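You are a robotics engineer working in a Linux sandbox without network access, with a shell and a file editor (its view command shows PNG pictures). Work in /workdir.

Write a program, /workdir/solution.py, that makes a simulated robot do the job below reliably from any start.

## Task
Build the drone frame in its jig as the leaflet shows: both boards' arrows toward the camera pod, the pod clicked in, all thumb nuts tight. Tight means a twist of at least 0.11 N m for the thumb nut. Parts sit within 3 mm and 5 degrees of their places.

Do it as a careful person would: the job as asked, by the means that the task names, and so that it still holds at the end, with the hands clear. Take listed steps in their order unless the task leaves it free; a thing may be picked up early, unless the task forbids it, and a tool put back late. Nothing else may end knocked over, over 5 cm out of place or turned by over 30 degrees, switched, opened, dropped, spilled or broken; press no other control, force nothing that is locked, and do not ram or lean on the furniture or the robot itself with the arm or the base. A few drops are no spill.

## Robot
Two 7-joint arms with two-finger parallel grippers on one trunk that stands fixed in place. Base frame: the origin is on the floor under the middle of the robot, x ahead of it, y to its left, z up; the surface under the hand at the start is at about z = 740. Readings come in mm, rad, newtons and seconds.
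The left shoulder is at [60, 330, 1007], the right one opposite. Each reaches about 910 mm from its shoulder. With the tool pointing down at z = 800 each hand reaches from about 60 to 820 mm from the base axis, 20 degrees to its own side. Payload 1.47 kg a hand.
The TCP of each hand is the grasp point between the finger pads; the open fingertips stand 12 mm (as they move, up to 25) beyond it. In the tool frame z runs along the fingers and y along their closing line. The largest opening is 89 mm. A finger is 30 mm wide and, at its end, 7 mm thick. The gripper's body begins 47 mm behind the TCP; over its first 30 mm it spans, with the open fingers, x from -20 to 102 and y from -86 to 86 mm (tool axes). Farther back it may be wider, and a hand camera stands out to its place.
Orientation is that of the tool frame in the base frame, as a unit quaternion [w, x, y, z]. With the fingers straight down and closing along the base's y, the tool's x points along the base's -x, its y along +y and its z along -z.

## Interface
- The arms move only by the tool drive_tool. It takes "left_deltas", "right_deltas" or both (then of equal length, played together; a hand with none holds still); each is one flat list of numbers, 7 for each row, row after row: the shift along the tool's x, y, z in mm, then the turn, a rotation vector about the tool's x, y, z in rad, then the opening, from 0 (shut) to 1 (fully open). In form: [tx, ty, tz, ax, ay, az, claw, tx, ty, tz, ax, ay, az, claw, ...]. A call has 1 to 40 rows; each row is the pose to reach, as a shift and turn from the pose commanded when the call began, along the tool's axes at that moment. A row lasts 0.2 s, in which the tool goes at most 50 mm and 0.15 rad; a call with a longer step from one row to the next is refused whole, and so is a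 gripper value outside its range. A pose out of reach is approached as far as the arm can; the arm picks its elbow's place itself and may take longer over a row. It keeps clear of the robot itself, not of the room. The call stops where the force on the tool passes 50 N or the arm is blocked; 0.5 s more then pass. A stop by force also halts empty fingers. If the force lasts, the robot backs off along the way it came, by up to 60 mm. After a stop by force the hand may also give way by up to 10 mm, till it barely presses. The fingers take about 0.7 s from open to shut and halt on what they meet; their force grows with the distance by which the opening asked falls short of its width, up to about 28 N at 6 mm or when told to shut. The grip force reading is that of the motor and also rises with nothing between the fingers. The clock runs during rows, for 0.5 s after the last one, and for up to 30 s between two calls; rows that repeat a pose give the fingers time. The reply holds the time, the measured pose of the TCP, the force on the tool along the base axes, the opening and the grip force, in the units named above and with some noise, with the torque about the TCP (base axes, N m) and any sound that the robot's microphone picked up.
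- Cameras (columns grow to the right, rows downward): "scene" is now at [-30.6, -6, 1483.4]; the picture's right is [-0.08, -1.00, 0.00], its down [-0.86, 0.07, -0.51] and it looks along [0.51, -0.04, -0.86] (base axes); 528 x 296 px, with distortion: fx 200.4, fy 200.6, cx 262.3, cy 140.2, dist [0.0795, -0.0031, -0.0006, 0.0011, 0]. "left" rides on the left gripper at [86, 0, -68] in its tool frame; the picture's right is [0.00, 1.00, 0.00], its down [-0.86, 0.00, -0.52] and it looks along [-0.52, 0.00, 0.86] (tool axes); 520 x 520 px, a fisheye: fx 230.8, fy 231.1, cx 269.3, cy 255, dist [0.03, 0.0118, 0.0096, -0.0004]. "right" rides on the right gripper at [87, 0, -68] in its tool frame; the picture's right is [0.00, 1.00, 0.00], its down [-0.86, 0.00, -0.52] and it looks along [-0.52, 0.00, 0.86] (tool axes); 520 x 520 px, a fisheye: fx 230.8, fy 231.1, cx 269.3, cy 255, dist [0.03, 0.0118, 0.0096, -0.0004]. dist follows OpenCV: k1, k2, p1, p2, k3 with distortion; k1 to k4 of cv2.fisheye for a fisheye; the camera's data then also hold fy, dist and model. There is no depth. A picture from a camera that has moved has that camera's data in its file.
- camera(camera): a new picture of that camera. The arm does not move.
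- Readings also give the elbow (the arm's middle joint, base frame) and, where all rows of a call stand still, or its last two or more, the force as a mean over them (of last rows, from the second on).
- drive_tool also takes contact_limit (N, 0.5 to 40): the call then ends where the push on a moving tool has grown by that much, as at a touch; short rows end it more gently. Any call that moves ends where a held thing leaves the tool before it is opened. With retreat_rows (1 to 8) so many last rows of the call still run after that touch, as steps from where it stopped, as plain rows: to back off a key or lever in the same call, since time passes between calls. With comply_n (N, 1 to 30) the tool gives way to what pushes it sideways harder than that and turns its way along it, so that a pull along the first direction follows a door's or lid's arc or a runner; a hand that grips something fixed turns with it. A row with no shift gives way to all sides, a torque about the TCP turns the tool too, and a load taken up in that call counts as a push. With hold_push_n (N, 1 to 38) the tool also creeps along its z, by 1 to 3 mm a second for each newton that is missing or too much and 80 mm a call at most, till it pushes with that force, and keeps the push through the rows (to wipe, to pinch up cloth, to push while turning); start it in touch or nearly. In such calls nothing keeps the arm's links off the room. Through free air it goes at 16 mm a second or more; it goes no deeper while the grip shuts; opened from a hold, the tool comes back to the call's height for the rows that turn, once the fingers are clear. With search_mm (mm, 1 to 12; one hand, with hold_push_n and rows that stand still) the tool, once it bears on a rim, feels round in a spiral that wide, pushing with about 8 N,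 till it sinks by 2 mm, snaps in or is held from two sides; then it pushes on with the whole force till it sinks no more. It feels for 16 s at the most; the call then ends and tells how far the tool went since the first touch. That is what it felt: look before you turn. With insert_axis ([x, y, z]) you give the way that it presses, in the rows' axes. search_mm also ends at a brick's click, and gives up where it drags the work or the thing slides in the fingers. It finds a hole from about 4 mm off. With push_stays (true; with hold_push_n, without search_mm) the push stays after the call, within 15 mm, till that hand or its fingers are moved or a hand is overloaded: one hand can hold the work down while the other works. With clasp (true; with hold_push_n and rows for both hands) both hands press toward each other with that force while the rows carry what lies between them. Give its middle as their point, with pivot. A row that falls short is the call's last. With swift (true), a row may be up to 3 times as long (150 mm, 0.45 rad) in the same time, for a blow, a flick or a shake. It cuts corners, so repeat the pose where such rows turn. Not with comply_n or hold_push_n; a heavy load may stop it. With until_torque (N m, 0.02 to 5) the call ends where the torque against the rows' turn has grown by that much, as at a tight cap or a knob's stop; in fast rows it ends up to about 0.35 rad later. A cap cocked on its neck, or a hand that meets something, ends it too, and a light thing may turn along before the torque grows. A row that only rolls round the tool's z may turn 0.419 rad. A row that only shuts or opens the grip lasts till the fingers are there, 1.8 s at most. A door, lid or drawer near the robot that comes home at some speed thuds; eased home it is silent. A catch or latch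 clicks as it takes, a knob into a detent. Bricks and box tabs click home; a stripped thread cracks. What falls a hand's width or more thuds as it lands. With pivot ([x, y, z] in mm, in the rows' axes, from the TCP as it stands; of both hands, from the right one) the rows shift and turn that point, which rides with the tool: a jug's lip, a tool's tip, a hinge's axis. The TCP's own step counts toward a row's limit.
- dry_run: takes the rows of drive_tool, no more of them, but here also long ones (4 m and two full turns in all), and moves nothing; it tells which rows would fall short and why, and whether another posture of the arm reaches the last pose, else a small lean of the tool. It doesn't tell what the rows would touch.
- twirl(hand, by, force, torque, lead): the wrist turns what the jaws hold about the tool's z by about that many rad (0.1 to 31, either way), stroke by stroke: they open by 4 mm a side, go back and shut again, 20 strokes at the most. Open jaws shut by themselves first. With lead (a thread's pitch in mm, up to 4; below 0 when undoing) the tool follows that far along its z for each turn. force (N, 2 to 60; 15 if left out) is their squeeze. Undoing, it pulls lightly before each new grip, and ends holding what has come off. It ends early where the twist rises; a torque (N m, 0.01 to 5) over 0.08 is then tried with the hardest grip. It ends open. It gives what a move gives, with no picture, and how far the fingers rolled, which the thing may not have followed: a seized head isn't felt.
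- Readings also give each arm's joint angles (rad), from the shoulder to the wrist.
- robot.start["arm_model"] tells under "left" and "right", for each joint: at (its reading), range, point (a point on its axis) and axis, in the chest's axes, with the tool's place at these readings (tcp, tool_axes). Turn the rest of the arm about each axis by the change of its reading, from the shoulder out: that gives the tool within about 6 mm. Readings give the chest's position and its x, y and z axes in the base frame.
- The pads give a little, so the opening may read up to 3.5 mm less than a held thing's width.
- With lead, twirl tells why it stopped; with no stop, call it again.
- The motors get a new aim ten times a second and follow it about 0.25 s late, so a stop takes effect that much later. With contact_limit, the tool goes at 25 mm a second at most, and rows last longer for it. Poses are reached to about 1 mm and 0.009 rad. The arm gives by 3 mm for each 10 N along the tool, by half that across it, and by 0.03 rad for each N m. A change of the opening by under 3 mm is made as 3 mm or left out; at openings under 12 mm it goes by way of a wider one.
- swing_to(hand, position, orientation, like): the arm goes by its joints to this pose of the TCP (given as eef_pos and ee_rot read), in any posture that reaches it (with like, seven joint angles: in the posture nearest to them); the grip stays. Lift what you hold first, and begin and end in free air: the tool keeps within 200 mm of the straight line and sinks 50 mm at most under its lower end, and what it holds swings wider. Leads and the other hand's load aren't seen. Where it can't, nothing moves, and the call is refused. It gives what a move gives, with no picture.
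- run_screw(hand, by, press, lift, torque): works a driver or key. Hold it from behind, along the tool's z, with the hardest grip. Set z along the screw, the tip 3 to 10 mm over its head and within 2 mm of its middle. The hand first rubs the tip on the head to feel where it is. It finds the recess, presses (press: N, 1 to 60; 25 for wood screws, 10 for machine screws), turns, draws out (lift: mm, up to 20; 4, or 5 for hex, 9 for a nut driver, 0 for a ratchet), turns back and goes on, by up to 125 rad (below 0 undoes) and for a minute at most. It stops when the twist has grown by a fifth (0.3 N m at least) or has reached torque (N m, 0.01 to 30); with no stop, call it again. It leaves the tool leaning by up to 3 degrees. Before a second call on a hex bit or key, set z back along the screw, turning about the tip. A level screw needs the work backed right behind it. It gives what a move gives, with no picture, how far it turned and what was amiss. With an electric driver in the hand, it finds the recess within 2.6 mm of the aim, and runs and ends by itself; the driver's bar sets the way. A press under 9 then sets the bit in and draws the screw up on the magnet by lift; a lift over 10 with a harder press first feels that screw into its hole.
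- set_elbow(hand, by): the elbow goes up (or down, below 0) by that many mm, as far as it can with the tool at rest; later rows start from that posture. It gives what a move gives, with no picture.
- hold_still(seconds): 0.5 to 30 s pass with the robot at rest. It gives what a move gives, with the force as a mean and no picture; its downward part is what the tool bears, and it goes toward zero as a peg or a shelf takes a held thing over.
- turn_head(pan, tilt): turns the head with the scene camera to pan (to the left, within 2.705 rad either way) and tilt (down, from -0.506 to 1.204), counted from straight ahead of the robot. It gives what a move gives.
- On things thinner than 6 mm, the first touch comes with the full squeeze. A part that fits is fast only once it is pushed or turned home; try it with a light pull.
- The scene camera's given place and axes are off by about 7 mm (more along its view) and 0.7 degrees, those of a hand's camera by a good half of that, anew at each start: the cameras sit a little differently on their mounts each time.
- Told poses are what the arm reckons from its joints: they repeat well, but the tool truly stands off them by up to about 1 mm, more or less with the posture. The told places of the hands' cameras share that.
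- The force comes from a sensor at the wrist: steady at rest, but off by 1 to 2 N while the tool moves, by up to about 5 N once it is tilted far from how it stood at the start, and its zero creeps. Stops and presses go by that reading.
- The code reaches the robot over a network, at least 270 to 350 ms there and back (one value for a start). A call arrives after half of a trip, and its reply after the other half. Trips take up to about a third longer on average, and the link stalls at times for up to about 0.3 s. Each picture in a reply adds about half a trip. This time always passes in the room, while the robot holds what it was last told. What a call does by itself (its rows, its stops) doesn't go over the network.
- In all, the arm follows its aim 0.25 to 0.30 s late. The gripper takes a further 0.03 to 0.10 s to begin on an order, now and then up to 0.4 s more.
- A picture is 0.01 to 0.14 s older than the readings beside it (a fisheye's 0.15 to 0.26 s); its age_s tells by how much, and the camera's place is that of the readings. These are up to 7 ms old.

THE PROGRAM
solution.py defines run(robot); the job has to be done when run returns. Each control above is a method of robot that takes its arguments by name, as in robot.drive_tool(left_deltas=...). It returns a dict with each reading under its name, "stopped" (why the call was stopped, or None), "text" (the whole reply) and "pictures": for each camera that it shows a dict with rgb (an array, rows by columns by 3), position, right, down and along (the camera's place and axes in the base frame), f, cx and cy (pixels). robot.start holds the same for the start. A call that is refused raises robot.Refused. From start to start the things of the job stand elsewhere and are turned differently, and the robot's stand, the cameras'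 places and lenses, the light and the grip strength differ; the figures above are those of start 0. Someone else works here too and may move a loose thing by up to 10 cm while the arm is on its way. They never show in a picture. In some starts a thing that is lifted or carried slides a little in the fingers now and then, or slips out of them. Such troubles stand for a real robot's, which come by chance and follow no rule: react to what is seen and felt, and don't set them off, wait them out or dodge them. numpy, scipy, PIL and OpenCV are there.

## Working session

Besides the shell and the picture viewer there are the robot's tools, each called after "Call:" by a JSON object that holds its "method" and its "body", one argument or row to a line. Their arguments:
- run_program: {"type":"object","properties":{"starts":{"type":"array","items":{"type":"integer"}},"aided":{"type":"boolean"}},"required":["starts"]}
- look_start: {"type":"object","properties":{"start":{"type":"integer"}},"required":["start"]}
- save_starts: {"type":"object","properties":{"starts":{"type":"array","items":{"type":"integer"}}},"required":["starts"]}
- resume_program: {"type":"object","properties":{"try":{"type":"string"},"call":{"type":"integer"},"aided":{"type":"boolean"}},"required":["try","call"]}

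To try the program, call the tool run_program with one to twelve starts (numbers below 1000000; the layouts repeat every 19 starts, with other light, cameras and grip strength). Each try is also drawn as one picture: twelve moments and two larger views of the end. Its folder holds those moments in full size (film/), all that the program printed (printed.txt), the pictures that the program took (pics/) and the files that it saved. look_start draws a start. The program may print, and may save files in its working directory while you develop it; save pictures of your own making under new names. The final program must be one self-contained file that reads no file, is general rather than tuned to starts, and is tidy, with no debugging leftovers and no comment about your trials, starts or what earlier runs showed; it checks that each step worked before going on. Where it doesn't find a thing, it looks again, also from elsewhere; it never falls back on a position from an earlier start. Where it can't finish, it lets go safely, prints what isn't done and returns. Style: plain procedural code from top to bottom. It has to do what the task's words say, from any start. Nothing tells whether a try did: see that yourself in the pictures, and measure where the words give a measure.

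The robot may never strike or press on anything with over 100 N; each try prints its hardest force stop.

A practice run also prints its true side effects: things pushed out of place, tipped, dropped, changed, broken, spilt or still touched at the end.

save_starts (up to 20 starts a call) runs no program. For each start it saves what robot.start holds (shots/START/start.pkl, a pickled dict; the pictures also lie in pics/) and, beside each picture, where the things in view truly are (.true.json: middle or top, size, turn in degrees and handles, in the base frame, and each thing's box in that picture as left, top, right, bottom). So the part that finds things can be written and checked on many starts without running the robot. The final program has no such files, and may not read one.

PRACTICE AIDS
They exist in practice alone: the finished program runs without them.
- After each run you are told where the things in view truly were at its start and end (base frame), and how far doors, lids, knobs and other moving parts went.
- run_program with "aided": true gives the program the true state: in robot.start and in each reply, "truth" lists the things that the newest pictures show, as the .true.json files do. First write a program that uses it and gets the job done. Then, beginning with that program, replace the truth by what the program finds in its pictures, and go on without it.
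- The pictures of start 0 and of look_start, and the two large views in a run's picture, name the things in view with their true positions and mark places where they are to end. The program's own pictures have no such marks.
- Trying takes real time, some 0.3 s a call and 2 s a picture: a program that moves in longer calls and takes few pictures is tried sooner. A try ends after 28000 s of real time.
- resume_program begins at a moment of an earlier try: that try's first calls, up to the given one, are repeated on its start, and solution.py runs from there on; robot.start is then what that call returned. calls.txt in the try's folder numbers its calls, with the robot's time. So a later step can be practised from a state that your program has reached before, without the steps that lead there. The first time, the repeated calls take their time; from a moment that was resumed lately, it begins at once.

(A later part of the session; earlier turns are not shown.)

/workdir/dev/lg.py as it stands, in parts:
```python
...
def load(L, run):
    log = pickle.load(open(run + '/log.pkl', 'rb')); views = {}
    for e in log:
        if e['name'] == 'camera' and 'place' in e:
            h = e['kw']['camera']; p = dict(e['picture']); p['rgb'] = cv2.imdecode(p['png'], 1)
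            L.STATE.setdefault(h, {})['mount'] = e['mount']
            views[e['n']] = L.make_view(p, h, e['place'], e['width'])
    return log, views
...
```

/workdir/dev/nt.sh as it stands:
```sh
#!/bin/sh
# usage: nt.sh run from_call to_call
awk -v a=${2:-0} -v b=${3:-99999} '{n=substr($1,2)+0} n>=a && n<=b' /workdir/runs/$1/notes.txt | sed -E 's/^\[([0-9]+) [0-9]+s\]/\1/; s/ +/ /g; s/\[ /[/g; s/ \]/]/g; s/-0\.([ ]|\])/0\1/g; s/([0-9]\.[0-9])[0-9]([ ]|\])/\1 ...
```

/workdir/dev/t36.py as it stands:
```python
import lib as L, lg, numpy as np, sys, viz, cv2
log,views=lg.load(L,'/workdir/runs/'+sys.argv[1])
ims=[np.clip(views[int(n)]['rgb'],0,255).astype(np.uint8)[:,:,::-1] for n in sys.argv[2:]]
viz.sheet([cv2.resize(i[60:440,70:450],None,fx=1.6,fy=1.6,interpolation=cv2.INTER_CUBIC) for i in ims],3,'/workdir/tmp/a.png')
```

```bash
cd /workdir/dev; for s in 0 1; do echo "== $s"; sh nt.sh 030_start$s 60 9999 200 | grep -v "frame \[\|in hand\|seen\|down \["; done
```

```text
== 0
61 not arrived right (396.4 33.0 865.0 | -90.0 t0.0) (394.9 34.9 864.9 | -89.7 t0.2) [0.8 0.2 -0.0 2.0 0.0 0.8 2.3]
67 take thumb nut right (405.9 -342.1 746.2 | 90.0 t0.0) x 0 yaw 0 lean 0 cost 0.9 
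70 collar [0.1 0.3]
71 way [0 0 -1.] lie ([406.0, -342.0, 751.0] -34.0 0)
71 NOT TAKEN (406.3 -342.5 808.4 | -90.0 t0.3) None
75 take thumb nut right (406.2 -341.9 745.9 | -120.0 t0.0) x -10.5 yaw 0 lean 6 cost 23.3 rest
81 shut 15.5 [-0.2 0. 0.1] tips 2.99
87 DELIVERED True head [343.5 -0.2 750.2] ([345.0, -2.0, 757.0] -74.0 90)
90 take thumb nut right (343.6 -0.2 750.2 | 180.0 t0.0) x -10.5 yaw 0 lean 0 cost 4.4 
93 NOT TAKEN (354.1 -0.3 812.3 | -0.1 t0.2) None
95 not arrived right (392.2 7.8 865.0 | -168.6 t6.0) (353.3 -0.2 864.3 | 100.1 t0.3) [0.0 1.3 1.7 1.8 1.7 -1.6 -3.0]
96 not arrived right (392.2 7.8 865.0 | -168.6 t6.0) (352.3 -0.2 864.8 | 100.1 t0.2) [0.0 1.3 1.7 1.8 1.7 -1.6 -3.0]
101 take thumb nut right (349.5 -0.9 757.2 | -78.6 t90.0) x 0 yaw 90 lean 6 cost 21.4 rest
104 collar [0.4 0.2]
105 way [0.9 0.2 0] lie ([345.0, -2.0, 757.0] -74.0 90)
108 shut 14.3 [0. 0. 0.2] tips 2.22
114 DELIVERED True side [257.5 -0.2 740.2] ([260.0, 0.0, 745.0] -53.0 180)
117 take thumb nut right (257.6 -0.2 740.2 | 165.0 t0.0) x 0 yaw 0 lean 0 cost 1.3 
120 collar [0.3 0.1]
121 way [0. 0. 1.] ([260.0, 0.0, 745.0] -53.0 180)
121 NOT TAKEN (257.2 -0.5 802.3 | -14.8 t0.0) None
125 take thumb nut right (259.3 0.3 738.6 | 0.0 t0.0) x -10.5 yaw 0 lean 6 cost 22.7 rest
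131 shut 15.5 [-0.4 -0.1 0.2] tips 3.57
134 DELIVERED False head [343.5 -0.2 750.2] ([405.0, -145.0, 745.0] -20.0 0)
134 LOST (276.1 -1.1 865.1 | 119.9 t19.1) stopped in row 11 (right hand): the held thing left the tool; the commanded pose is now the measured one
143 take thumb nut right (405.1 -144.8 740.6 | -90.0 t0.0) x -10.5 yaw 0 lean 0 cost 3.0 
146 collar [0.1 0.3]
147 way [0 0 -1.] ([405.0, -145.0, 745.0] -20.0 0)
150 shut 14.9 [0.1 0. 0.1] tips 1.31
162 DELIVERED True foot [396.6 33.8 796.0] ([397.0, 34.0, 802.0] 158.0 0)
164 seated [0.1 -0.0 0.6 0.0 0.0 0.] 0.83
164 NUT 1
167 take thumb nut right (255.1 -241.5 741.0 | 165.0 t0.0) x 10.5 yaw 0 lean 0 cost 1.6 
170 collar [0.1 0.3]
171 way [0 0 -1.] lie ([255.0, -242.0, 745.0] -139.0 0)
171 NOT TAKEN (244.5 -239.0 803.3 | -15.1 t0.2) None
175 take thumb nut right (254.7 -242.0 740.2 | -15.0 t0.0) x -10.5 yaw 0 lean 0 cost 25.6 rest
181 shut 15.5 [0.2 0. 0.3] tips 2.07
187 DELIVERED True head [343.5 -0.2 750.2] ([345.0, 0.0, 757.0] 104.0 90)
190 take thumb nut right (343.6 -0.2 750.2 | 180.0 t0.0) x -10.5 yaw 0 lean 0 cost 4.3 
193 NOT TAKEN (353.7 -0.4 813.5 | 0.1 t0.1) None
197 take thumb nut right (349.8 2.0 758.1 | -74.2 t90.0) x 0 yaw 90 lean 6 cost 25.3 rest
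200 collar [0.4 0.2]
201 way [0.9 0.2 0.] ([345.0, 0.0, 757.0] 104.0 90)
201 NOT TAKEN (353.8 3.2 814.5 | 15.8 t6.1) None
205 take thumb nut right (349.9 1.8 757.9 | -76.1 t90.0) x 0 yaw 90 lean 11 cost 35.2 rest
211 shut 14.9 [0.1 -0.3 0.] tips 3.72
217 DELIVERED True side [257.5 -0.2 740.2] ([258.0, 0.0, 745.0] -99.0 0)
220 take thumb nut right (257.6 -0.2 740.2 | 165.0 t0.0) x 0 yaw 0 lean 0 cost 1.1 
223 collar [0.1 0.2]
224 way [0 0 -1.] ([258.0, 0.0, 745.0] -99.0 0)
227 shut 15.5 [0. 0. 0.2] tips 1.89
239 DELIVERED True foot [396.3 -31.1 796.0] ([396.0, -32.0, 802.0] -173.0 0)
241 seated [-0.2 -0.1 1.2 0.0 0 0.] 0.99
241 NUT 2
246 take thumb nut right (423.2 -276.8 742.5 | 90.0 t0.0) x 0 yaw 0 lean 0 cost 1.6 
249 collar [0.1 0.3]
250 way [0 0 -1.] lie ([420.0, -277.0, 751.0] 47.0 0)
250 NOT TAKEN (423.3 -276.5 805.1 | -90.2 t0.3) None
254 take thumb nut right (420.2 -276.4 745.6 | 120.0 t0.0) x -10.5 yaw 0 lean 6 cost 22.9 rest
260 shut 14.9 [0.3 -0.1 0.3] tips 3.39
266 DELIVERED True head [343.5 -0.2 750.2] ([342.0, 0.0, 757.0] 105.0 90)
269 take thumb nut right (343.6 -0.2 750.2 | 180.0 t0.0) x -10.5 yaw 0 lean 0 cost 3.1 
272 NOT TAKEN (353.9 0.1 812.6 | -0.1 t0.1) None
276 take thumb nut right (347.2 0.8 757.4 | -79.2 t90.0) x 0 yaw 90 lean 6 cost 24.7 rest
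279 collar [0.4 0.2]
280 way [0.9 0.2 0] lie ([342.0, 0.0, 757.0] 105.0 90)
283 shut 14.3 [0.1 0. 0.2] tips 1.98
289 DELIVERED True side [257.5 -0.2 740.2] ([258.0, 0.0, 745.0] 83.0 180)
292 take thumb nut right (257.6 -0.2 740.2 | 135.0 t0.0) x 0 yaw 0 lean 0 cost 1.0 
295 collar [0.3 0.1]
296 way [0. 0. 1.] ([258.0, 0.0, 745.0] 83.0 180)
296 NOT TAKEN (257.4 0.2 802.8 | -45.0 t0.1) None
300 take thumb nut right (257.9 -0.0 738.8 | -165.0 t0.0) x -10.5 yaw 0 lean 6 cost 23.4 rest
306 shut 14.3 [0. -0.2 0.1] tips 3.96
312 DELIVERED True head [343.5 -0.2 750.2] ([331.0, -3.0, 755.0] 127.0 0)
313 not arrived right (285.6 15.3 865.0 | -15.0 t0.0) (285.6 15.3 873.9 | -15.1 t0.3) [-0.1 -0.1 1.1 2.3 0.1 0.8 1.1]
316 changed thumb nut (343.6 -0.2 750.2 | -165.0 t0.0) -> ['(328.1 -2.8 742.6 | -0.0 t0.0)']
319 take thumb nut right (328.1 -2.8 742.6 | 90.0 t0.0) x 0 yaw 0 lean 0 cost 16.2 
322 NOT TAKEN (328.4 -3.2 812.3 | -90.0 t0.4) None
326 take thumb nut right (330.3 -3.0 751.6 | 75.0 t0.0) x 0 yaw 0 lean 0 cost 9.4 
329 collar [0.1 0.3]
330 way [0 0 -1.] ([331.0, -3.0, 755.0] 127.0 0)
333 shut 15.5 [0.4 -0.1 0.] tips 1.1
345 DELIVERED True foot [462.1 -31.2 796.0] ([463.0, -32.0, 802.0] 142.0 0)
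347 seated [-0.1 0.0 1.4 0.0 -0.0 0] 0.99
== 1
66 take thumb nut right (359.6 -355.5 739.7 | 180.0 t0.0) x 10.5 yaw 0 lean 0 cost 1.9 
69 collar [0.3 0.4]
70 way [0 0 -1.] lie ([360.0, -356.0, 745.0] 120.0 0)
70 NOT TAKEN (349.5 -355.8 802.3 | 0.2 t0.3) None
74 take thumb nut right (359.3 -356.6 740.2 | 15.0 t0.0) x -10.5 yaw 0 lean 6 cost 23.8 rest
80 shut 14.8 [0. 0.4 0.3] tips 3.37
86 DELIVERED True head [358.0 -99.3 739.6] ([360.0, -98.0, 747.0] -90.0 90)
89 changed thumb nut (358.0 -99.3 739.6 | 180.0 t0.0) -> ['(365.3 -98.6 747.6 | -92.5 t90.0)']
89 take thumb nut right (365.3 -98.6 747.6 | -92.5 t90.0) x 0 yaw 90 lean 11 cost 19.9 rest
92 collar [0.1 0.4]
93 way [1. 0 0] lie ([360.0, -98.0, 747.0] -90.0 90)
93 NOT TAKEN (347.5 -97.6 803.5 | 177.5 t10.9) None
97 take thumb nut right (365.0 -98.7 746.9 | -90.0 t90.0) x 0 yaw 90 lean 6 cost 21.6 rest
103 shut 14.4 [0.6 0. 0.] tips 2.73
109 DELIVERED True side [444.0 -99.3 749.6] ([442.0, -99.0, 755.0] -129.0 180)
112 take thumb nut right (444.0 -99.3 749.6 | 180.0 t0.0) x -10.5 yaw 0 lean 0 cost 5.9 
115 collar [0.3 0.2]
116 way [0. 0. 1.] ([442.0, -99.0, 755.0] -129.0 180)
116 NOT TAKEN (454.9 -99.0 812.3 | 0.0 t0.3) None
120 take thumb nut right (442.6 -99.1 748.7 | 180.0 t0.0) x -10.5 yaw 0 lean 6 cost 24.5 rest
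126 shut 15.6 [0. -0.1 -0.3] tips 3.19
132 DELIVERED True head [358.0 -99.3 739.6] ([358.0, -96.0, 747.0] -90.0 90)
135 changed thumb nut (358.0 -99.3 739.6 | 180.0 t0.0) -> ['(352.9 -96.8 751.1 | 88.3 t90.0)']
135 take thumb nut right (352.9 -96.8 751.1 | 88.3 t90.0) x 0 yaw 90 lean 6 cost 21.1 rest
138 collar [0.4 0.2]
139 way [-1. 0.0 0] ([358.0, -96.0, 747.0] -90.0 90)
139 NOT TAKEN (348.9 -96.6 807.8 | 178.3 t5.7) None
143 take thumb nut right (352.6 -96.8 748.6 | 88.3 t90.0) x 0 yaw 90 lean 11 cost 20.1 rest
149 shut 14.8 [0.6 -0.1 -0.4] tips 3.36
155 DELIVERED True side [444.0 -99.3 749.6] ([444.0, -98.0, 755.0] -82.0 0)
158 changed thumb nut (444.0 -99.3 749.6 | 75.0 t0.0) -> ['(496.2 -310.5 742.3 | -0.0 t0.0)', '(342.6 -486.5 739.5 | 0.0 t0.0)', '(520.0 -547.0 738.2 | 0.0 t0.0)']
163 take thumb nut right (496.2 -310.5 742.3 | 60.0 t0.0) x -10.5 yaw 0 lean 0 cost 1.7 
166 collar [0.1 0.3]
167 way [0 0 -1.] ([497.0, -308.0, 751.0] 75.0 0)
170 shut 15.2 [-0.3 0. 0.1] tips 1.24
182 DELIVERED True foot [497.1 -67.3 795.5] ([497.0, -67.0, 802.0] 107.0 0)
184 seated [0.0 -0.0 0.2 0.0 0 0.] 0.85
184 NUT 1
187 take thumb nut right (342.6 -486.5 739.5 | 15.0 t0.0) x 0 yaw 0 lean 0 cost 0.4 
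190 collar [0.1 0.3]
191 way [0 0 -1.] lie ([344.0, -487.0, 745.0] -84.0 0)
191 NOT TAKEN (341.4 -486.6 801.5 | -165.1 t0.2) None
195 take thumb nut right (343.6 -486.8 739.0 | 135.0 t0.0) x -10.5 yaw 0 lean 6 cost 22.6 rest
201 shut 15.6 [0.7 0. 0.1] tips 2.28
207 DELIVERED True head [358.0 -99.3 739.6] ([360.0, -95.0, 747.0] -89.0 90)
210 take thumb nut right (358.0 -99.3 739.6 | 75.0 t0.0) x -10.5 yaw 0 lean 0 cost 1.6 
213 NOT TAKEN (355.2 -108.5 801.8 | -105.1 t0.2) None
217 take thumb nut right (365.8 -95.5 747.3 | -90.6 t90.0) x 0 yaw 90 lean 11 cost 19.0 rest
220 collar [0.1 0.4]
221 way [1. 0.0 0] ([360.0, -95.0, 747.0] -89.0 90)
224 shut 14.8 [0. 0.2 0.5] tips 4.14
230 DELIVERED True side [358.0 -54.3 739.6] ([358.0, -53.0, 745.0] 159.0 0)
233 take thumb nut right (358.0 -54.3 739.6 | 150.0 t0.0) x 0 yaw 0 lean 0 cost 0.6 
236 collar [0.1 0.2]
237 way [0 0 -1.] ([358.0, -53.0, 745.0] 159.0 0)
240 shut 15.6 [-0.1 0. 0.] tips 1.17
252 DELIVERED True foot [497.6 -133.0 795.5] ([498.0, -133.0, 802.0] 100.0 0)
254 seated [-0.1 -0.1 0.8 0.0 -0.0 0.] 0.99
254 NUT 2
259 take thumb nut right (518.3 -546.8 740.9 | 105.0 t0.0) x 0 yaw 0 lean 0 cost 1.2 
262 collar [0.1 0.3]
263 way [0 0 -1.] lie ([521.0, -546.0, 745.0] 114.0 0)
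263 NOT TAKEN (518.0 -546.9 803.7 | -75.2 t0.1) None
267 take thumb nut right (520.2 -546.7 739.5 | 120.0 t0.0) x -10.5 yaw 0 lean 6 cost 22.9 rest
273 shut 15.6 [0.7 -0.1 -0.4] tips 3.04
279 DELIVERED True head [358.0 -99.3 739.6] ([358.0, -101.0, 747.0] 90.0 90)
282 changed thumb nut (358.0 -99.3 739.6 | 180.0 t0.0) -> ['(363.9 -101.3 747.8 | -91.3 t90.0)']
282 take thumb nut right (363.9 -101.3 747.8 | -91.3 t90.0) x 0 yaw 90 lean 11 cost 19.9 rest
285 collar [0.2 0.4]
286 way [1. 0.0 0] lie ([358.0, -101.0, 747.0] 90.0 90)
286 NOT TAKEN (345.6 -101.1 804.3 | 178.8 t10.9) None
290 take thumb nut right (363.5 -101.6 746.8 | -89.4 t90.0) x 0 yaw 90 lean 6 cost 21.4 rest
296 shut 14.4 [0.5 0.4 -0.3] tips 2.86
302 DELIVERED True side [358.0 -54.3 739.6] ([325.0, -26.0, 747.0] 22.0 90)
303 not arrived right (307.1 -82.6 865.0 | -30.0 t0.0) (307.3 -82.6 883.5 | -29.8 t0.2) [0.0 -0.3 0.7 2.5 0.3 0.8 1.0]
306 changed thumb nut (358.0 -54.3 739.6 | 90.0 t0.0) -> ['(443.3 -99.0 750.5 | -0.0 t0.0)', '(326.5 -30.8 746.9 | -167.0 t90.0)', '(427.1 -365.3 740.8 | -0.0 t0.0)']
309 take thumb nut right (326.5 -30.8 746.9 | -167.0 t90.0) x 0 yaw 90 lean 6 cost 20.8 rest
312 collar [0.4 0.2]
313 way [0.3 -0.9 0] ([325.0, -26.0, 747.0] 22.0 90)
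313 NOT TAKEN (328.0 -34.8 803.1 | -77.1 t5.8) None
317 take thumb nut right (327.2 -30.8 747.3 | -161.5 t90.0) x 0 yaw 90 lean 11 cost 19.8 rest
323 shut 14.8 [0. -0.1 -0.5] tips 4.4
329 DELIVERED True side [358.0 -54.3 739.6] ([358.0, -54.0, 745.0] -22.0 0)
332 take thumb nut right (358.0 -54.3 739.6 | 105.0 t0.0) x 0 yaw 0 lean 0 cost 1.2 
335 collar [0.1 0.3]
336 way [0 0 -1.] ([358.0, -54.0, 745.0] -22.0 0)
339 shut 15.6 [0. -0.2 -0.4] tips 1.87
349 search [-2.0 -3.1 1.0] [1.1 0.2 0.1] stopped in row 4 (right hand): it sank and bears again, or is held from two sides; the commanded pose is now the measured one
352 DELIVERED True foot [564.2 -132.1 795.5] ([562.0, -134.0, 802.0] -34.0 0)
354 seated [-0.2 -0.0 1.2 0.0 0. 0.] 0.99
```

```bash
cd /workdir/dev; for s in 3 5; do echo "== $s"; sh nt.sh 030_start$s 60 9999 200 | grep -v "frame \[\|in hand\|seen\|down \["; done
```

```text
== 3
61 not arrived right (446.4 -16.6 865.0 | -90.0 t0.0) (445.9 -14.0 865.0 | -89.8 t0.5) [0.6 0.2 0.0 2.0 -0.0 0.8 2.2]
67 take thumb nut right (476.5 -232.1 745.3 | 90.0 t0.0) x -10.5 yaw 0 lean 0 cost 1.4 
70 collar [0.1 0.3]
71 way [0 0 -1.] lie ([476.0, -233.0, 751.0] -32.0 0)
71 NOT TAKEN (476.3 -242.9 807.5 | -89.9 t0.0) None
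75 take thumb nut right (476.0 -231.6 744.5 | 105.0 t0.0) x -10.5 yaw 0 lean 6 cost 22.8 rest
81 shut 15.7 [-0.1 0.1 -0.2] tips 3.1
87 DELIVERED True head [393.5 -49.8 749.5] ([395.0, -53.0, 757.0] 89.0 90)
90 take thumb nut right (393.5 -49.8 749.5 | 180.0 t0.0) x -10.5 yaw 0 lean 0 cost 4.3 
93 NOT TAKEN (404.1 -49.7 811.7 | -0.1 t0.0) None
97 take thumb nut right (399.1 -52.2 756.5 | -92.7 t90.0) x 0 yaw 90 lean 6 cost 26.7 rest
100 collar [0.4 0.2]
101 way [1. -0.0 0] lie ([395.0, -53.0, 757.0] 89.0 90)
104 shut 14.7 [-0.3 0.1 0.2] tips 2.49
110 DELIVERED True side [393.5 -49.8 749.5] ([394.0, -52.0, 755.0] 157.0 180)
113 take thumb nut right (393.5 -49.8 749.5 | 180.0 t0.0) x -10.5 yaw 0 lean 0 cost 6.5 
116 collar [0.3 0.2]
117 way [0. 0. 1.] ([394.0, -52.0, 755.0] 157.0 180)
117 NOT TAKEN (404.7 -49.4 811.9 | -0.1 t0.2) None
121 take thumb nut right (393.2 -51.2 747.9 | 180.0 t0.0) x -10.5 yaw 0 lean 6 cost 24.3 rest
127 shut 14.4 [-0.3 0.4 0.2] tips 4.79
133 DELIVERED True head [307.5 -49.8 739.5] ([307.0, -51.0, 747.0] 90.0 90)
136 changed thumb nut (307.5 -49.8 739.5 | 180.0 t0.0) -> ['(300.4 -50.3 748.4 | 90.0 t90.0)']
136 take thumb nut right (300.4 -50.3 748.4 | 90.0 t90.0) x 0 yaw 90 lean 11 cost 19.9 rest
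139 collar [0.4 0.2]
140 way [-1. 0. 0] ([307.0, -51.0, 747.0] 90.0 90)
140 NOT TAKEN (294.0 -50.5 804.6 | 179.9 t11.0) None
144 take thumb nut right (300.4 -50.2 747.7 | 89.8 t90.0) x 0 yaw 90 lean 11 cost 20.5 rest
150 shut 14.7 [-0.1 0.6 0.1] tips 3.93
156 DELIVERED True side [393.5 -49.8 749.5] ([394.0, -51.0, 755.0] 22.0 0)
159 take thumb nut right (393.5 -49.8 749.5 | 180.0 t0.0) x -10.5 yaw 0 lean 0 cost 3.1 
162 collar [0.1 0.3]
163 way [0 0 -1.] ([394.0, -51.0, 755.0] 22.0 0)
166 shut 14.4 [-0.2 0.2 0.] tips 1.79
178 DELIVERED True foot [446.5 -15.3 795.1] ([447.0, -17.0, 802.0] -68.0 0)
180 seated [0.2 -0.1 0.3 0.0 0.0 0] 0.79
180 NUT 1
183 take thumb nut right (294.2 -339.5 740.7 | -165.0 t0.0) x 0 yaw 0 lean 0 cost 0.7 
186 collar [0.1 0.3]
187 way [0 0 -1.] lie ([294.0, -341.0, 745.0] 88.0 0)
187 NOT TAKEN (293.8 -339.8 802.8 | 14.8 t0.1) None
191 take thumb nut right (294.6 -341.1 740.0 | -45.0 t0.0) x -10.5 yaw 0 lean 6 cost 22.7 rest
197 shut 15.7 [-0.4 0.4 0.] tips 3.18
203 DELIVERED True head [393.5 -49.8 749.5] ([393.0, -53.0, 757.0] -90.0 90)
206 changed thumb nut (393.5 -49.8 749.5 | 180.0 t0.0) -> ['(395.1 -53.7 750.4 | -90.6 t90.0)']
206 take thumb nut right (395.1 -53.7 750.4 | -90.6 t90.0) x 0 yaw 90 lean 0 cost 41.1 rest
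209 collar [0.4 0.3]
210 way [1. -0.0 0] ([393.0, -53.0, 757.0] -90.0 90)
210 NOT TAKEN (396.4 -53.5 811.2 | -0.6 t0.1) None
212 not arrived right (441.4 -53.4 865.0 | 178.7 t6.0) (395.5 -53.8 865.0 | 92.4 t0.3) [-0.1 1.3 1.7 1.8 1.7 -1.6 -3.0]
213 not arrived right (441.4 -53.4 865.0 | 178.7 t6.0) (394.3 -53.5 864.8 | 92.4 t0.4) [-0.1 1.3 1.7 1.8 1.7 -1.6 -3.0]
218 take thumb nut right (397.9 -52.4 756.6 | -91.3 t90.0) x 0 yaw 90 lean 6 cost 36.3 rest
224 shut 14.4 [-0.2 0.6 0.] tips 3.79
230 DELIVERED True side [393.5 -49.8 749.5] ([394.0, -50.0, 755.0] 112.0 0)
233 take thumb nut right (393.5 -49.8 749.5 | 180.0 t0.0) x -10.5 yaw 0 lean 0 cost 1.8 
236 collar [0.1 0.4]
237 way [0 0 -1.] ([394.0, -50.0, 755.0] 112.0 0)
240 shut 14.4 [-0.4 0.5 -0.2] tips 1.45
252 DELIVERED True foot [446.7 -81.8 795.1] ([447.0, -82.0, 802.0] 22.0 0)
254 seated [-0.1 -0.1 1.5 0.0 -0.0 0.] 0.98
254 NUT 2
259 take thumb nut right (419.0 -275.1 742.4 | 120.0 t0.0) x -10.5 yaw 0 lean 0 cost 2.2 
262 collar [0.1 0.3]
263 way [0 0 -1.] lie ([420.0, -273.0, 751.0] -166.0 0)
263 NOT TAKEN (423.6 -284.4 805.6 | -60.0 t0.1) None
267 take thumb nut right (420.0 -272.0 744.7 | -105.0 t0.0) x -10.5 yaw 0 lean 6 cost 22.6 rest
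273 shut 14.4 [-0.2 0.6 -0.4] tips 2.86
279 DELIVERED True head [393.5 -49.8 749.5] ([394.0, -51.0, 757.0] 90.0 90)
282 changed thumb nut (393.5 -49.8 749.5 | 180.0 t0.0) -> ['(395.4 -51.8 750.1 | -89.6 t90.0)']
282 take thumb nut right (395.4 -51.8 750.1 | -89.6 t90.0) x 0 yaw 90 lean 0 cost 41.4 rest
285 collar [0.4 0.2]
286 way [1. 0.0 0] lie ([394.0, -51.0, 757.0] 90.0 90)
289 shut 14.7 [0.1 0.6 -0.1] tips 0.86
295 DELIVERED True side [393.5 -49.8 749.5] ([394.0, -51.0, 755.0] 67.0 180)
298 take thumb nut right (393.5 -49.8 749.5 | 180.0 t0.0) x -10.5 yaw 0 lean 0 cost 2.0 
301 collar [0.3 0.2]
302 way [0. 0. 1.] ([394.0, -51.0, 755.0] 67.0 180)
302 NOT TAKEN (403.9 -49.7 811.5 | -0.2 t0.1) None
306 take thumb nut right (392.8 -50.3 747.5 | -180.0 t0.0) x -10.5 yaw 0 lean 6 cost 23.7 rest
312 shut 14.4 [-0.1 0.6 0.] tips 3.73
318 DELIVERED True head [307.5 -49.8 739.5] ([307.0, -51.0, 747.0] 90.0 90)
321 take thumb nut right (307.5 -49.8 739.5 | 135.0 t0.0) x 0 yaw 0 lean 0 cost 0.8 
324 NOT TAKEN (307.2 -49.5 801.2 | -44.8 t0.1) None
326 not arrived right (353.1 -51.1 865.0 | 179.3 t11.0) (306.8 -49.9 864.9 | 110.8 t0.1) [-0.1 1.4 1.7 2.1 1.8 -1.6 -3.0]
327 not arrived right (353.1 -51.1 865.0 | 179.3 t11.0) (305.6 -50.5 864.7 | 110.7 t0.1) [-0.1 1.4 1.7 2.1 1.8 -1.6 -3.0]
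332 take thumb nut right (300.5 -50.5 747.2 | 89.3 t90.0) x 0 yaw 90 lean 11 cost 19.7 rest
335 collar [0.4 0.2]
336 way [-1. -0.0 0] ([307.0, -51.0, 747.0] 90.0 90)
336 NOT TAKEN (294.6 -50.1 803.4 | 179.4 t11.0) None
340 take thumb nut right (301.1 -50.3 746.6 | 91.2 t90.0) x 0 yaw 90 lean 6 cost 21.5 rest
346 shut 14.7 [-0.1 0.8 0.] tips 2.93
352 DELIVERED True side [393.5 -49.8 749.5] ([392.0, -51.0, 755.0] 113.0 0)
355 take thumb nut right (393.5 -49.8 749.5 | 180.0 t0.0) x -10.5 yaw 0 lean 0 cost 2.7 
358 collar [0.1 0.3]
359 way [0 0 -1.] ([392.0, -51.0, 755.0] 113.0 0)
362 shut 14.7 [-0.2 0.8 0.2] tips 1.91
374 DELIVERED True foot [513.1 -80.8 795.1] ([513.0, -83.0, 802.0] 23.0 0)
376 seated [-0.0 0.0 0.9 0.0 -0.0 0.] 0.99
== 5
66 take thumb nut right (521.4 -431.9 739.7 | 90.0 t0.0) x 0 yaw 0 lean 0 cost 0.4 
69 collar [0.2 0.3]
70 way [0 0 -1.] lie ([522.0, -432.0, 745.0] 154.0 0)
70 NOT TAKEN (521.8 -432.4 802.1 | -90.2 t0.2) None
74 take thumb nut right (521.7 -431.6 739.7 | 105.0 t0.0) x -10.5 yaw 0 lean 6 cost 22.9 rest
80 shut 15.6 [0.1 0.3 0.2] tips 2.83
86 DELIVERED True head [544. -49.2 749.9] ([546.0, -46.0, 757.0] -106.0 90)
89 changed thumb nut (544.0 -49.3 750.0 | 165.0 t0.0) -> ['(546.1 -49.8 748.2 | -113.2 t90.0)']
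89 take thumb nut right (546.1 -49.8 748.2 | -113.2 t90.0) x 0 yaw 90 lean 0 cost 51.4 rest
92 collar [0.5 0.3]
93 way [0.9 -0.3 0] lie ([546.0, -46.0, 757.0] -106.0 90)
96 shut 14.8 [-0.2 0.2 0.3] tips 1.24
102 DELIVERED True side [544. -49.2 749.9] ([544.0, -52.0, 755.0] -71.0 180)
105 take thumb nut right (544.0 -49.3 750.0 | 180.0 t0.0) x -10.5 yaw 0 lean 0 cost 4.7 
108 collar [0.5 0.3]
109 way [0. 0. 1.] ([544.0, -52.0, 755.0] -71.0 180)
109 NOT TAKEN (554.2 -49.2 812.5 | 0.2 t0.0) None
113 take thumb nut right (543.0 -51.7 749.1 | -180.0 t0.0) x -10.5 yaw 0 lean 6 cost 27.6 rest
119 shut 14.8 [0.6 0.2 0.3] tips 2.57
125 DELIVERED True head [458. -49.2 739.9] ([457.0, -49.0, 747.0] -91.0 90)
128 take thumb nut right (458.0 -49.3 740.0 | 150.0 t0.0) x 0 yaw 0 lean 0 cost 0.9 
131 NOT TAKEN (457.7 -48.9 802.7 | -30.0 t0.2) None
135 take thumb nut right (463.5 -48.7 747.4 | -91.2 t90.0) x 0 yaw 90 lean 11 cost 21.2 rest
138 collar [0.2 0.4]
139 way [-1. 0.0 0.] ([457.0, -49.0, 747.0] -91.0 90)
142 shut 14.8 [0.3 -0.2 0.5] tips 4.19
148 DELIVERED True side [458. -49.2 739.9] ([456.0, -50.0, 745.0] -123.0 0)
151 take thumb nut right (458.0 -49.3 740.0 | -165.0 t0.0) x -10.5 yaw 0 lean 0 cost 1.9 
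154 collar [0.2 0.4]
155 way [0 0 -1.] ([456.0, -50.0, 745.0] -123.0 0)
158 shut 15.6 [0.1 0.1 0.6] tips 0.77
170 DELIVERED True foot [596.3 -15.9 796.] ([597.0, -16.0, 802.0] 132.0 0)
172 seated [0.2 -0.0 0.1 0. 0.0 0.] 1.0
172 NUT 1
175 take thumb nut right (589.8 -429.4 739.1 | 60.0 t0.0) x 0 yaw 0 lean 0 cost 0.6 
178 collar [0.1 0.3]
179 way [0 0 -1.] lie ([590.0, -431.0, 745.0] -61.0 0)
179 NOT TAKEN (589.8 -429.5 801.9 | -120.0 t0.1) None
183 take thumb nut right (590.2 -430.0 739.3 | 135.0 t0.0) x -10.5 yaw 0 lean 6 cost 22.7 rest
189 shut 14.8 [0.3 0.2 0.4] tips 3.45
195 DELIVERED True head [458. -49.2 739.9] ([459.0, -49.0, 747.0] -89.0 90)
198 take thumb nut right (458.0 -49.3 740.0 | 150.0 t0.0) x 0 yaw 0 lean 0 cost 0.9 
201 NOT TAKEN (457.7 -49.0 802.2 | -30.0 t0.2) None
205 take thumb nut right (464.7 -49.6 747.8 | -90.7 t90.0) x 0 yaw 90 lean 11 cost 19.5 rest
208 collar [0.2 0.5]
209 way [1. 0.0 0] ([459.0, -49.0, 747.0] -89.0 90)
212 shut 14.4 [-0.1 0.2 0.4] tips 4.13
218 DELIVERED True side [458. -49.2 739.9] ([459.0, -50.0, 745.0] 143.0 0)
221 take thumb nut right (458.0 -49.3 740.0 | 60.0 t0.0) x 0 yaw 0 lean 0 cost 0.9 
224 collar [0.2 0.3]
225 way [0 0 -1.] ([459.0, -50.0, 745.0] 143.0 0)
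228 shut 15.6 [0.1 0.2 0.6] tips 1.66
230 not arrived right (596.4 -81.6 865.0 | -90.0 t0.0) (564.4 -74.7 865.1 | -96.8 t0.2) [0.3 1.2 0.6 0.4 2.5 -1.5 -0.8]
231 not arrived right (596.4 -81.6 865.0 | -90.0 t0.0) (565.0 -74.9 865.0 | -96.8 t0.3) [0.3 1.2 0.6 0.4 2.5 -1.5 -0.8]
232 swing refused right [0.3 1.2 0.7 0.4 2.4 -1.5 -0.8]
234 swing refused right [0.1 0.5 0.5 1.6 2.8 -1.0 -0.7]
235 not arrived right (596.4 -81.6 865.0 | -90.0 t0.0) (577.3 -88.2 839.8 | -90.6 t0.5) [0.2 1.3 0.9 0.5 2.2 -1.5 -0.8]
236 not arrived right (596.4 -81.6 865.0 | -90.0 t0.0) (574.8 -88.7 865.2 | -90.4 t0.7) [0.2 1.3 1.0 0.4 2.1 -1.5 -0.9]
237 redirected (596.4 -81.6 822.6 | -90.0 t0.0)
238 not arrived right (596.4 -81.6 865.0 | -90.0 t0.0) (573.6 -88.6 881.4 | -90.3 t1.1) [0.2 1.3 1.2 0.4 2.0 -1.6 -0.8]
239 not arrived right (596.4 -81.6 865.0 | -90.0 t0.0) (574.7 -88.8 881.4 | -90.3 t1.2) [0.2 1.3 1.3 0.5 1.9 -1.6 -0.8]
240 swing refused right [0.2 1.3 1.3 0.5 1.9 -1.6 -0.8]
242 swing refused right [0. 0.5 0.6 1.6 2.7 -1.0 -0.8]
243 not arrived right (596.4 -81.6 865.0 | -90.0 t0.0) (576.9 -89.6 848.1 | -90.2 t0.4) [0.2 1.3 0.9 0.4 2.1 -1.5 -0.9]
244 not arrived right (596.4 -81.6 865.0 | -90.0 t0.0) (575.7 -90.8 865.1 | -90.1 t0.7) [0.2 1.3 1.0 0.4 2.1 -1.5 -0.9]
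245 redirected (596.4 -81.6 822.6 | -90.0 t0.0)
246 not arrived right (596.4 -81.6 865.0 | -90.0 t0.0) (574.1 -90.7 881.3 | -90.0 t0.9) [0.2 1.3 1.2 0.4 2.0 -1.6 -0.8]
247 not arrived right (596.4 -81.6 865.0 | -90.0 t0.0) (574.1 -90.8 881.3 | -90.2 t0.9) [0.2 1.2 1.2 0.5 2. -1.6 -0.8]
248 swing refused right [0.2 1.2 1.2 0.5 2.0 -1.6 -0.8]
250 swing refused right [0. 0.5 0.6 1.6 2.7 -1.0 -0.8]
251 not arrived right (596.4 -81.6 865.0 | -90.0 t0.0) (576.5 -90.2 849.0 | -89.6 t0.4) [0.3 1.2 0.6 0.4 2.5 -1.5 -1.]
252 not arrived right (596.4 -81.6 865.0 | -90.0 t0.0) (574.9 -91.0 864.9 | -89.7 t0.7) [0.3 1.2 0.6 0.4 2.5 -1.5 -0.9]
253 redirected rest (544.0 -49.3 776.5 | -180.0 t0.0)
254 not arrived right (544.0 -49.3 865.0 | -180.0 t0.0) (541.1 -48.9 864.6 | 52.3 t0.3) [0.1 1.3 1.4 0.8 1.7 -1.6 -3.0]
255 not arrived right (544.0 -49.3 865.0 | -180.0 t0.0) (540.3 -50.0 864.6 | 54.3 t0.3) [0.1 1.3 1.4 0.8 1.8 -1.6 -3.0]
256 swing refused right [0.1 1.3 1.4 0.8 1.8 -1.6 -3.0]
258 swing refused right [-0.1 0.7 1.0 1.6 2.4 -1.1 -2.9]
259 not arrived right (544.0 -49.3 865.0 | -180.0 t0.0) (441.0 -106.2 879.2 | 81.7 t0.7) [-0.3 1.3 1.7 1.7 1.8 -1.6 -3.0]
260 not arrived right (544.0 -49.3 865.0 | -180.0 t0.0) (441.0 -106.2 879.4 | 81.7 t0.7) [-0.3 1.3 1.7 1.7 1.8 -1.6 -3.0]
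261 redirected rest (544.0 -49.3 776.5 | -180.0 t0.0)
262 not arrived right (544.0 -49.3 865.0 | -180.0 t0.0) (438.8 -106.1 894.9 | 81.7 t1.1) [-0.3 1.3 1.7 1.7 1.8 -1.6 -3.0]
263 not arrived right (544.0 -49.3 865.0 | -180.0 t0.0) (437.8 -106.0 894.8 | 81.7 t1.1) [-0.3 1.3 1.7 1.7 1.8 -1.6 -3.0]
264 swing refused right [-0.3 1.2 1.7 1.7 1.8 -1.6 -3.0]
266 swing refused right [-0.3 1.2 1.7 1.7 1.8 -1.6 -3.0]
267 not arrived right (544.0 -49.3 865.0 | -180.0 t0.0) (435.9 -104.8 905.0 | 81.8 t1.4) [-0.3 1.2 1.7 1.7 1.8 -1.6 -3.0]
268 not arrived right (544.0 -49.3 865.0 | -180.0 t0.0) (435.9 -103.7 904.0 | 81.8 t1.4) [-0.3 1.2 1.7 1.7 1.8 -1.6 -3.0]
269 redirected rest (544.0 -49.3 776.5 | -180.0 t0.0)
```

```bash
cd /workdir/dev; cat > t57.py <<'E'
import pickle, numpy as np, sys
np.set_printoptions(precision=2, suppress=True, linewidth=200)
from scipy.spatial.transform import Rotation as R
log=pickle.load(open('/workdir/runs/%s/log.pkl'%sys.argv[1],'rb')); h=sys.argv[2]; a,b=int(sys.argv[3]),int(sys.argv[4]); n=0
for e in log:
    n=e.get('n',n)
    if not a<=n<=b or e['name'] in('keep','camera','hold_still'): continue
    if 'refused' in e: print('   REFUSED',e['name'],e['refused'][:400], np.array(e['kw'].get('like',0))); continue
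    r=e['reply']; w,x,y,z=r[h+'_ee_rot']; M=R.from_quat([x,y,z,w]).as_matrix()
    print(n,e['name'][:6],'/'.join(s for s in e['stack'][1:4]),np.array(r[h+'_eef_pos']).round(),'z',M[:,2],np.array(r[h+'_joint angles']),np.array(r[h+'_elbow']).round(),(r['stopped'] or '')[:60])
E
python3 t57.py 030_start5 right 189 236; python3 - <<'E'
import pickle,numpy as np
s=pickle.load(open('/workdir/shots/5/start.pkl','rb'))
for k,v in s['arm_model']['right'].items(): print(k,np.round(v,3).tolist())
E
```

```text
189 drive_ drive/go/take [ 599. -440.  768.] z [-0.08  0.07 -0.99] [-0.23  0.59  0.01  1.8   0.07  0.83  0.52] [ 262. -377. 1220.] 
190 drive_ drive/rise/take [ 598. -440.  866.] z [-0.08  0.07 -0.99] [-0.23  0.43  0.    1.75  0.06  1.05  0.53] [ 227. -368. 1251.] 
191 drive_ drive/<genexpr>/fly [445. -50. 789.] z [ 0.9   0.   -0.44] [ 0.49  0.37  0.43  2.51 -2.1   1.07  2.77] [ 182. -240. 1263.] 
192 drive_ drive/go/touch_down [445. -50. 769.] z [ 0.9   0.   -0.44] [ 0.5   0.44  0.41  2.49 -2.13  1.11  2.81] [ 197. -230. 1251.] 
193 drive_ drive/go/deliver [445. -49. 769.] z [ 0.9   0.   -0.44] [ 0.5   0.44  0.42  2.49 -2.13  1.12  2.81] [ 197. -230. 1251.] 
194 drive_ drive/rise/deliver [444. -50. 865.] z [ 0.9   0.   -0.44] [ 0.45  0.09  0.45  2.56 -1.96  0.89  2.6 ] [ 115. -278. 1295.] 
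196 drive_ drive/<genexpr>/fly [457.   9. 864.] z [ 0.  0. -1.] [ 0.21  0.34  0.54  1.98 -0.22  0.89  1.39] [ 191. -275. 1269.] 
199 drive_ drive/<genexpr>/fly [458. -49. 802.] z [ 0.  0. -1.] [ 0.15  0.34  0.48  2.17 -0.25  0.68  1.32] [ 198. -285. 1267.] 
202 drive_ drive/rise/mount_one [457. -50. 864.] z [ 0.  0. -1.] [ 0.12  0.21  0.52  2.13 -0.14  0.83  1.24] [ 162. -292. 1284.] 
203 drive_ drive/<genexpr>/fly [505. -50. 865.] z [ 0.19 -0.01 -0.98] [-0.34  0.39  0.99  2.1  -0.65  0.77 -2.08] [ 204. -334. 1267.] 
206 drive_ drive/<genexpr>/fly [446. -50. 804.] z [ 0.19 -0.01 -0.98] [-0.27  0.37  0.92  2.3  -0.78  0.59 -1.88] [ 203. -326. 1268.] 
210 drive_ drive/go/take [446. -50. 798.] z [ 0.19 -0.   -0.98] [-0.26  0.39  0.9   2.3  -0.81  0.58 -1.88] [ 207. -326. 1266.] 
211 drive_ drive/go/touch_down [447. -50. 768.] z [ 0.19 -0.   -0.98] [-0.17  0.47  0.8   2.28 -0.93  0.54 -1.79] [ 229. -322. 1252.] 
212 drive_ drive/go/take [447. -50. 768.] z [ 0.19 -0.   -0.98] [-0.17  0.47  0.8   2.28 -0.93  0.54 -1.79] [ 229. -322. 1252.] 
213 drive_ drive/rise/take [448. -50. 865.] z [ 0.19 -0.   -0.98] [-0.45  0.2   1.13  2.29 -0.48  0.67 -2.13] [ 152. -322. 1290.] 
214 drive_ drive/<genexpr>/fly [449. -47. 789.] z [ 0.75 -0.2  -0.63] [ 0.94  0.73  0.22  2.13  1.57 -1.   -0.39] [ 189. -135. 1191.] 
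215 drive_ drive/go/touch_down [449. -47. 770.] z [ 0.75 -0.2  -0.63] [ 0.94  0.78  0.21  2.12  1.53 -1.   -0.33] [ 194. -127. 1179.] 
216 drive_ drive/go/deliver [449. -47. 770.] z [ 0.75 -0.2  -0.63] [ 0.94  0.78  0.21  2.12  1.53 -1.   -0.34] [ 193. -127. 1179.] 
217 drive_ drive/rise/deliver [449. -47. 865.] z [ 0.75 -0.2  -0.63] [ 0.89  0.53  0.27  2.12  1.72 -1.02 -0.62] [ 170. -171. 1234.] 
219 drive_ drive/<genexpr>/fly [402. -64. 865.] z [ 0. -0. -1.] [ 0.24  0.55  0.61  1.7   2.78 -1.   -1.38] [ 237. -257. 1234.] 
222 drive_ drive/<genexpr>/fly [458. -49. 802.] z [ 0. -0. -1.] [ 0.34  0.8   0.48  1.45  2.73 -0.99 -0.13] [ 281. -227. 1178.] 
226 drive_ drive/go/take [458. -50. 797.] z [ 0. -0. -1.] [ 0.34  0.81  0.47  1.46  2.73 -0.98 -0.13] [ 282. -227. 1176.] 
227 drive_ drive/go/touch_down [458. -50. 767.] z [ 0. -0. -1.] [ 0.35  0.85  0.46  1.46  2.7  -0.93 -0.11] [ 289. -222. 1164.] 
228 drive_ drive/go/take [458. -50. 767.] z [ 0. -0. -1.] [ 0.35  0.85  0.46  1.46  2.7  -0.93 -0.11] [ 289. -223. 1164.] 
229 drive_ drive/rise/take [459. -50. 865.] z [ 0. -0. -1.] [ 0.3   0.73  0.54  1.4   2.75 -1.12 -0.15] [ 271. -237. 1196.] 
230 drive_ drive/<genexpr>/fly [564. -75. 865.] z [ 0. -0. -1.] [ 0.36  1.24  0.65  0.47  2.52 -1.52 -0.81] [ 321. -198. 1064.] 
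231 drive_ drive/<genexpr>/fly [565. -75. 865.] z [ 0.  0. -1.] [ 0.37  1.26  0.66  0.42  2.52 -1.54 -0.83] [ 320. -195. 1058.] 
232 drive_ drive/go/swing [564. -76. 883.] z [ 0.01  0.01 -1.  ] [ 0.35  1.23  0.72  0.45  2.48 -1.56 -0.82] [ 319. -198. 1069.] 
   REFUSED swing_to it found no way there; nothing moved [0.43 0.49 0.   1.64 0.   0.95 2.  ]
233 drive_ drive/straighten/fly [ 456. -132.  882.] z [ 0.01 -0.   -1.  ] [-0.01  0.58  0.7   1.65  2.72 -1.07 -0.64] [ 254. -298. 1231.] 
234 set_el straighten/fly/line_up [ 456. -130.  882.] z [ 0.  0. -1.] [ 0.1   0.54  0.54  1.63  2.83 -1.05 -0.73] [ 246. -284. 1235.] 
   REFUSED swing_to it found no way there; nothing moved [ 0.47 -0.01  0.    2.21  0.    0.95  2.15]
235 drive_ drive/<genexpr>/fly [577. -88. 840.] z [ 0.01  0.   -1.  ] [ 0.27  1.31  0.96  0.51  2.22 -1.52 -0.88] [ 329. -210. 1054.] 
236 drive_ drive/<genexpr>/fly [575. -89. 865.] z [ 0.01  0.01 -1.  ] [ 0.29  1.3   1.01  0.44  2.19 -1.58 -0.9 ] [ 325. -204. 1059.] 
at [1.292, -0.759, -0.719, 2.167, -0.47, 1.593, -2.426]
range [[-3.054, 3.054], [-2.025, 2.059], [-3.054, 3.054], [-0.052, 3.159], [-3.054, 3.054], [-1.658, 3.107], [-3.054, 3.054]]
point [[60.0, -330.0, 0.0], [60.0, -330.0, 0.0], [4.6, -523.9, 212.5], [45.7, -505.9, 239.7], [325.9, -308.6, 316.2], [325.9, -308.6, 316.2], [383.2, -258.7, 219.2]]
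axis [[0.0, 0.0, 1.0], [-0.962, 0.275, 0.0], [-0.189, -0.662, 0.725], [-0.592, 0.666, 0.453], [0.754, 0.656, 0.022], [-0.656, 0.754, 0.0], [-0.0, 0.0, -1.0]]Traceback (most recent call last):
  File "<stdin>", line 3, in <module>
    return _wrapfunc(a, 'round', decimals=decimals, out=out)
    return _wrapit(obj, method, *args, **kwds)
    result = getattr(arr, method)(*args, **kwds)
numpy._core._exceptions._UFuncOutputCastingError: Cannot cast ufunc 'multiply' output from dtype('float64') to dtype('bool') with casting rule 'same_kind'
```

```bash
cd /workdir/dev; grep -h "swing refused" ../runs/0[12]*/notes.txt | head; grep -c "swing refused" ../runs/0[12]*/notes.txt | grep -v ":0"; python3 - <<'E'
import pickle,numpy as np
s=pickle.load(open('/workdir/shots/5/start.pkl','rb'))
print(s['arm_model']['right'].keys()); print(s['arm_model']['right']['tcp'],s['arm_model']['right']['tool_axes'], s['chest position'], s['chest axes'], s['right_eef_pos'], s['right_ee_rot'])
E
OMP_NUM_THREADS=1 python3 t36.py 030_start1 158 306
```

```text
[490 892s] swing refused right [-0.33 -1.41  0.01  3.01  0.01  1.54 -2.16]
[116 233s] swing refused right [ 0.47 -0.86 -0.15  3.06 -2.36  0.    2.22]
[118 238s] swing refused right [-1.92 -0.66  2.13  1.6  -2.55 -1.21  3.  ]
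[267 512s] swing refused right [ 0.81 -1.25 -0.74  3.11 -1.06  0.78  0.62]
[76 155s] swing refused left [ 0.42  1.25  0.64  0.39 -0.58  1.35 -0.13]
[119 246s] swing refused right [ 0.6  -0.92 -0.53  3.06  2.2   0.1  -2.72]
[121 251s] swing refused right [ 2.52 -1.31 -1.36  1.79  1.87 -1.65 -3.06]
[113 224s] swing refused right [ 0.99 -1.14 -0.74  3.04  2.09 -0.2  -2.77]
[115 229s] swing refused right [ 2.58 -1.45 -1.22  1.98  1.81 -1.65 -3.06]
[76 150s] swing refused left [ 0.44  1.31  0.08  0.37 -0.16  0.99  0.18]
../runs/022_start53/notes.txt:1
../runs/027_start0/notes.txt:3
../runs/027_start1/notes.txt:3
../runs/027_start3/notes.txt:2
../runs/027_start5/notes.txt:6
dict_keys(['at', 'range', 'point', 'axis', 'slides', 'tcp', 'tool_axes'])
[383.2, -258.7, 69.4] [[-1.0, -0.0008, 0.0002], [-0.0008, 1.0, 0.0], [-0.0002, 0.0, -1.0]] [-0.1, -0.0, 1006.9] [[1.0, 0.0004, 0.0], [-0.0004, 1.0, 0.0], [0.0, 0.0, 1.0]] [383.4, -258.4, 1076.4] [0.0, -0.001, 1.0, 0.0]
```

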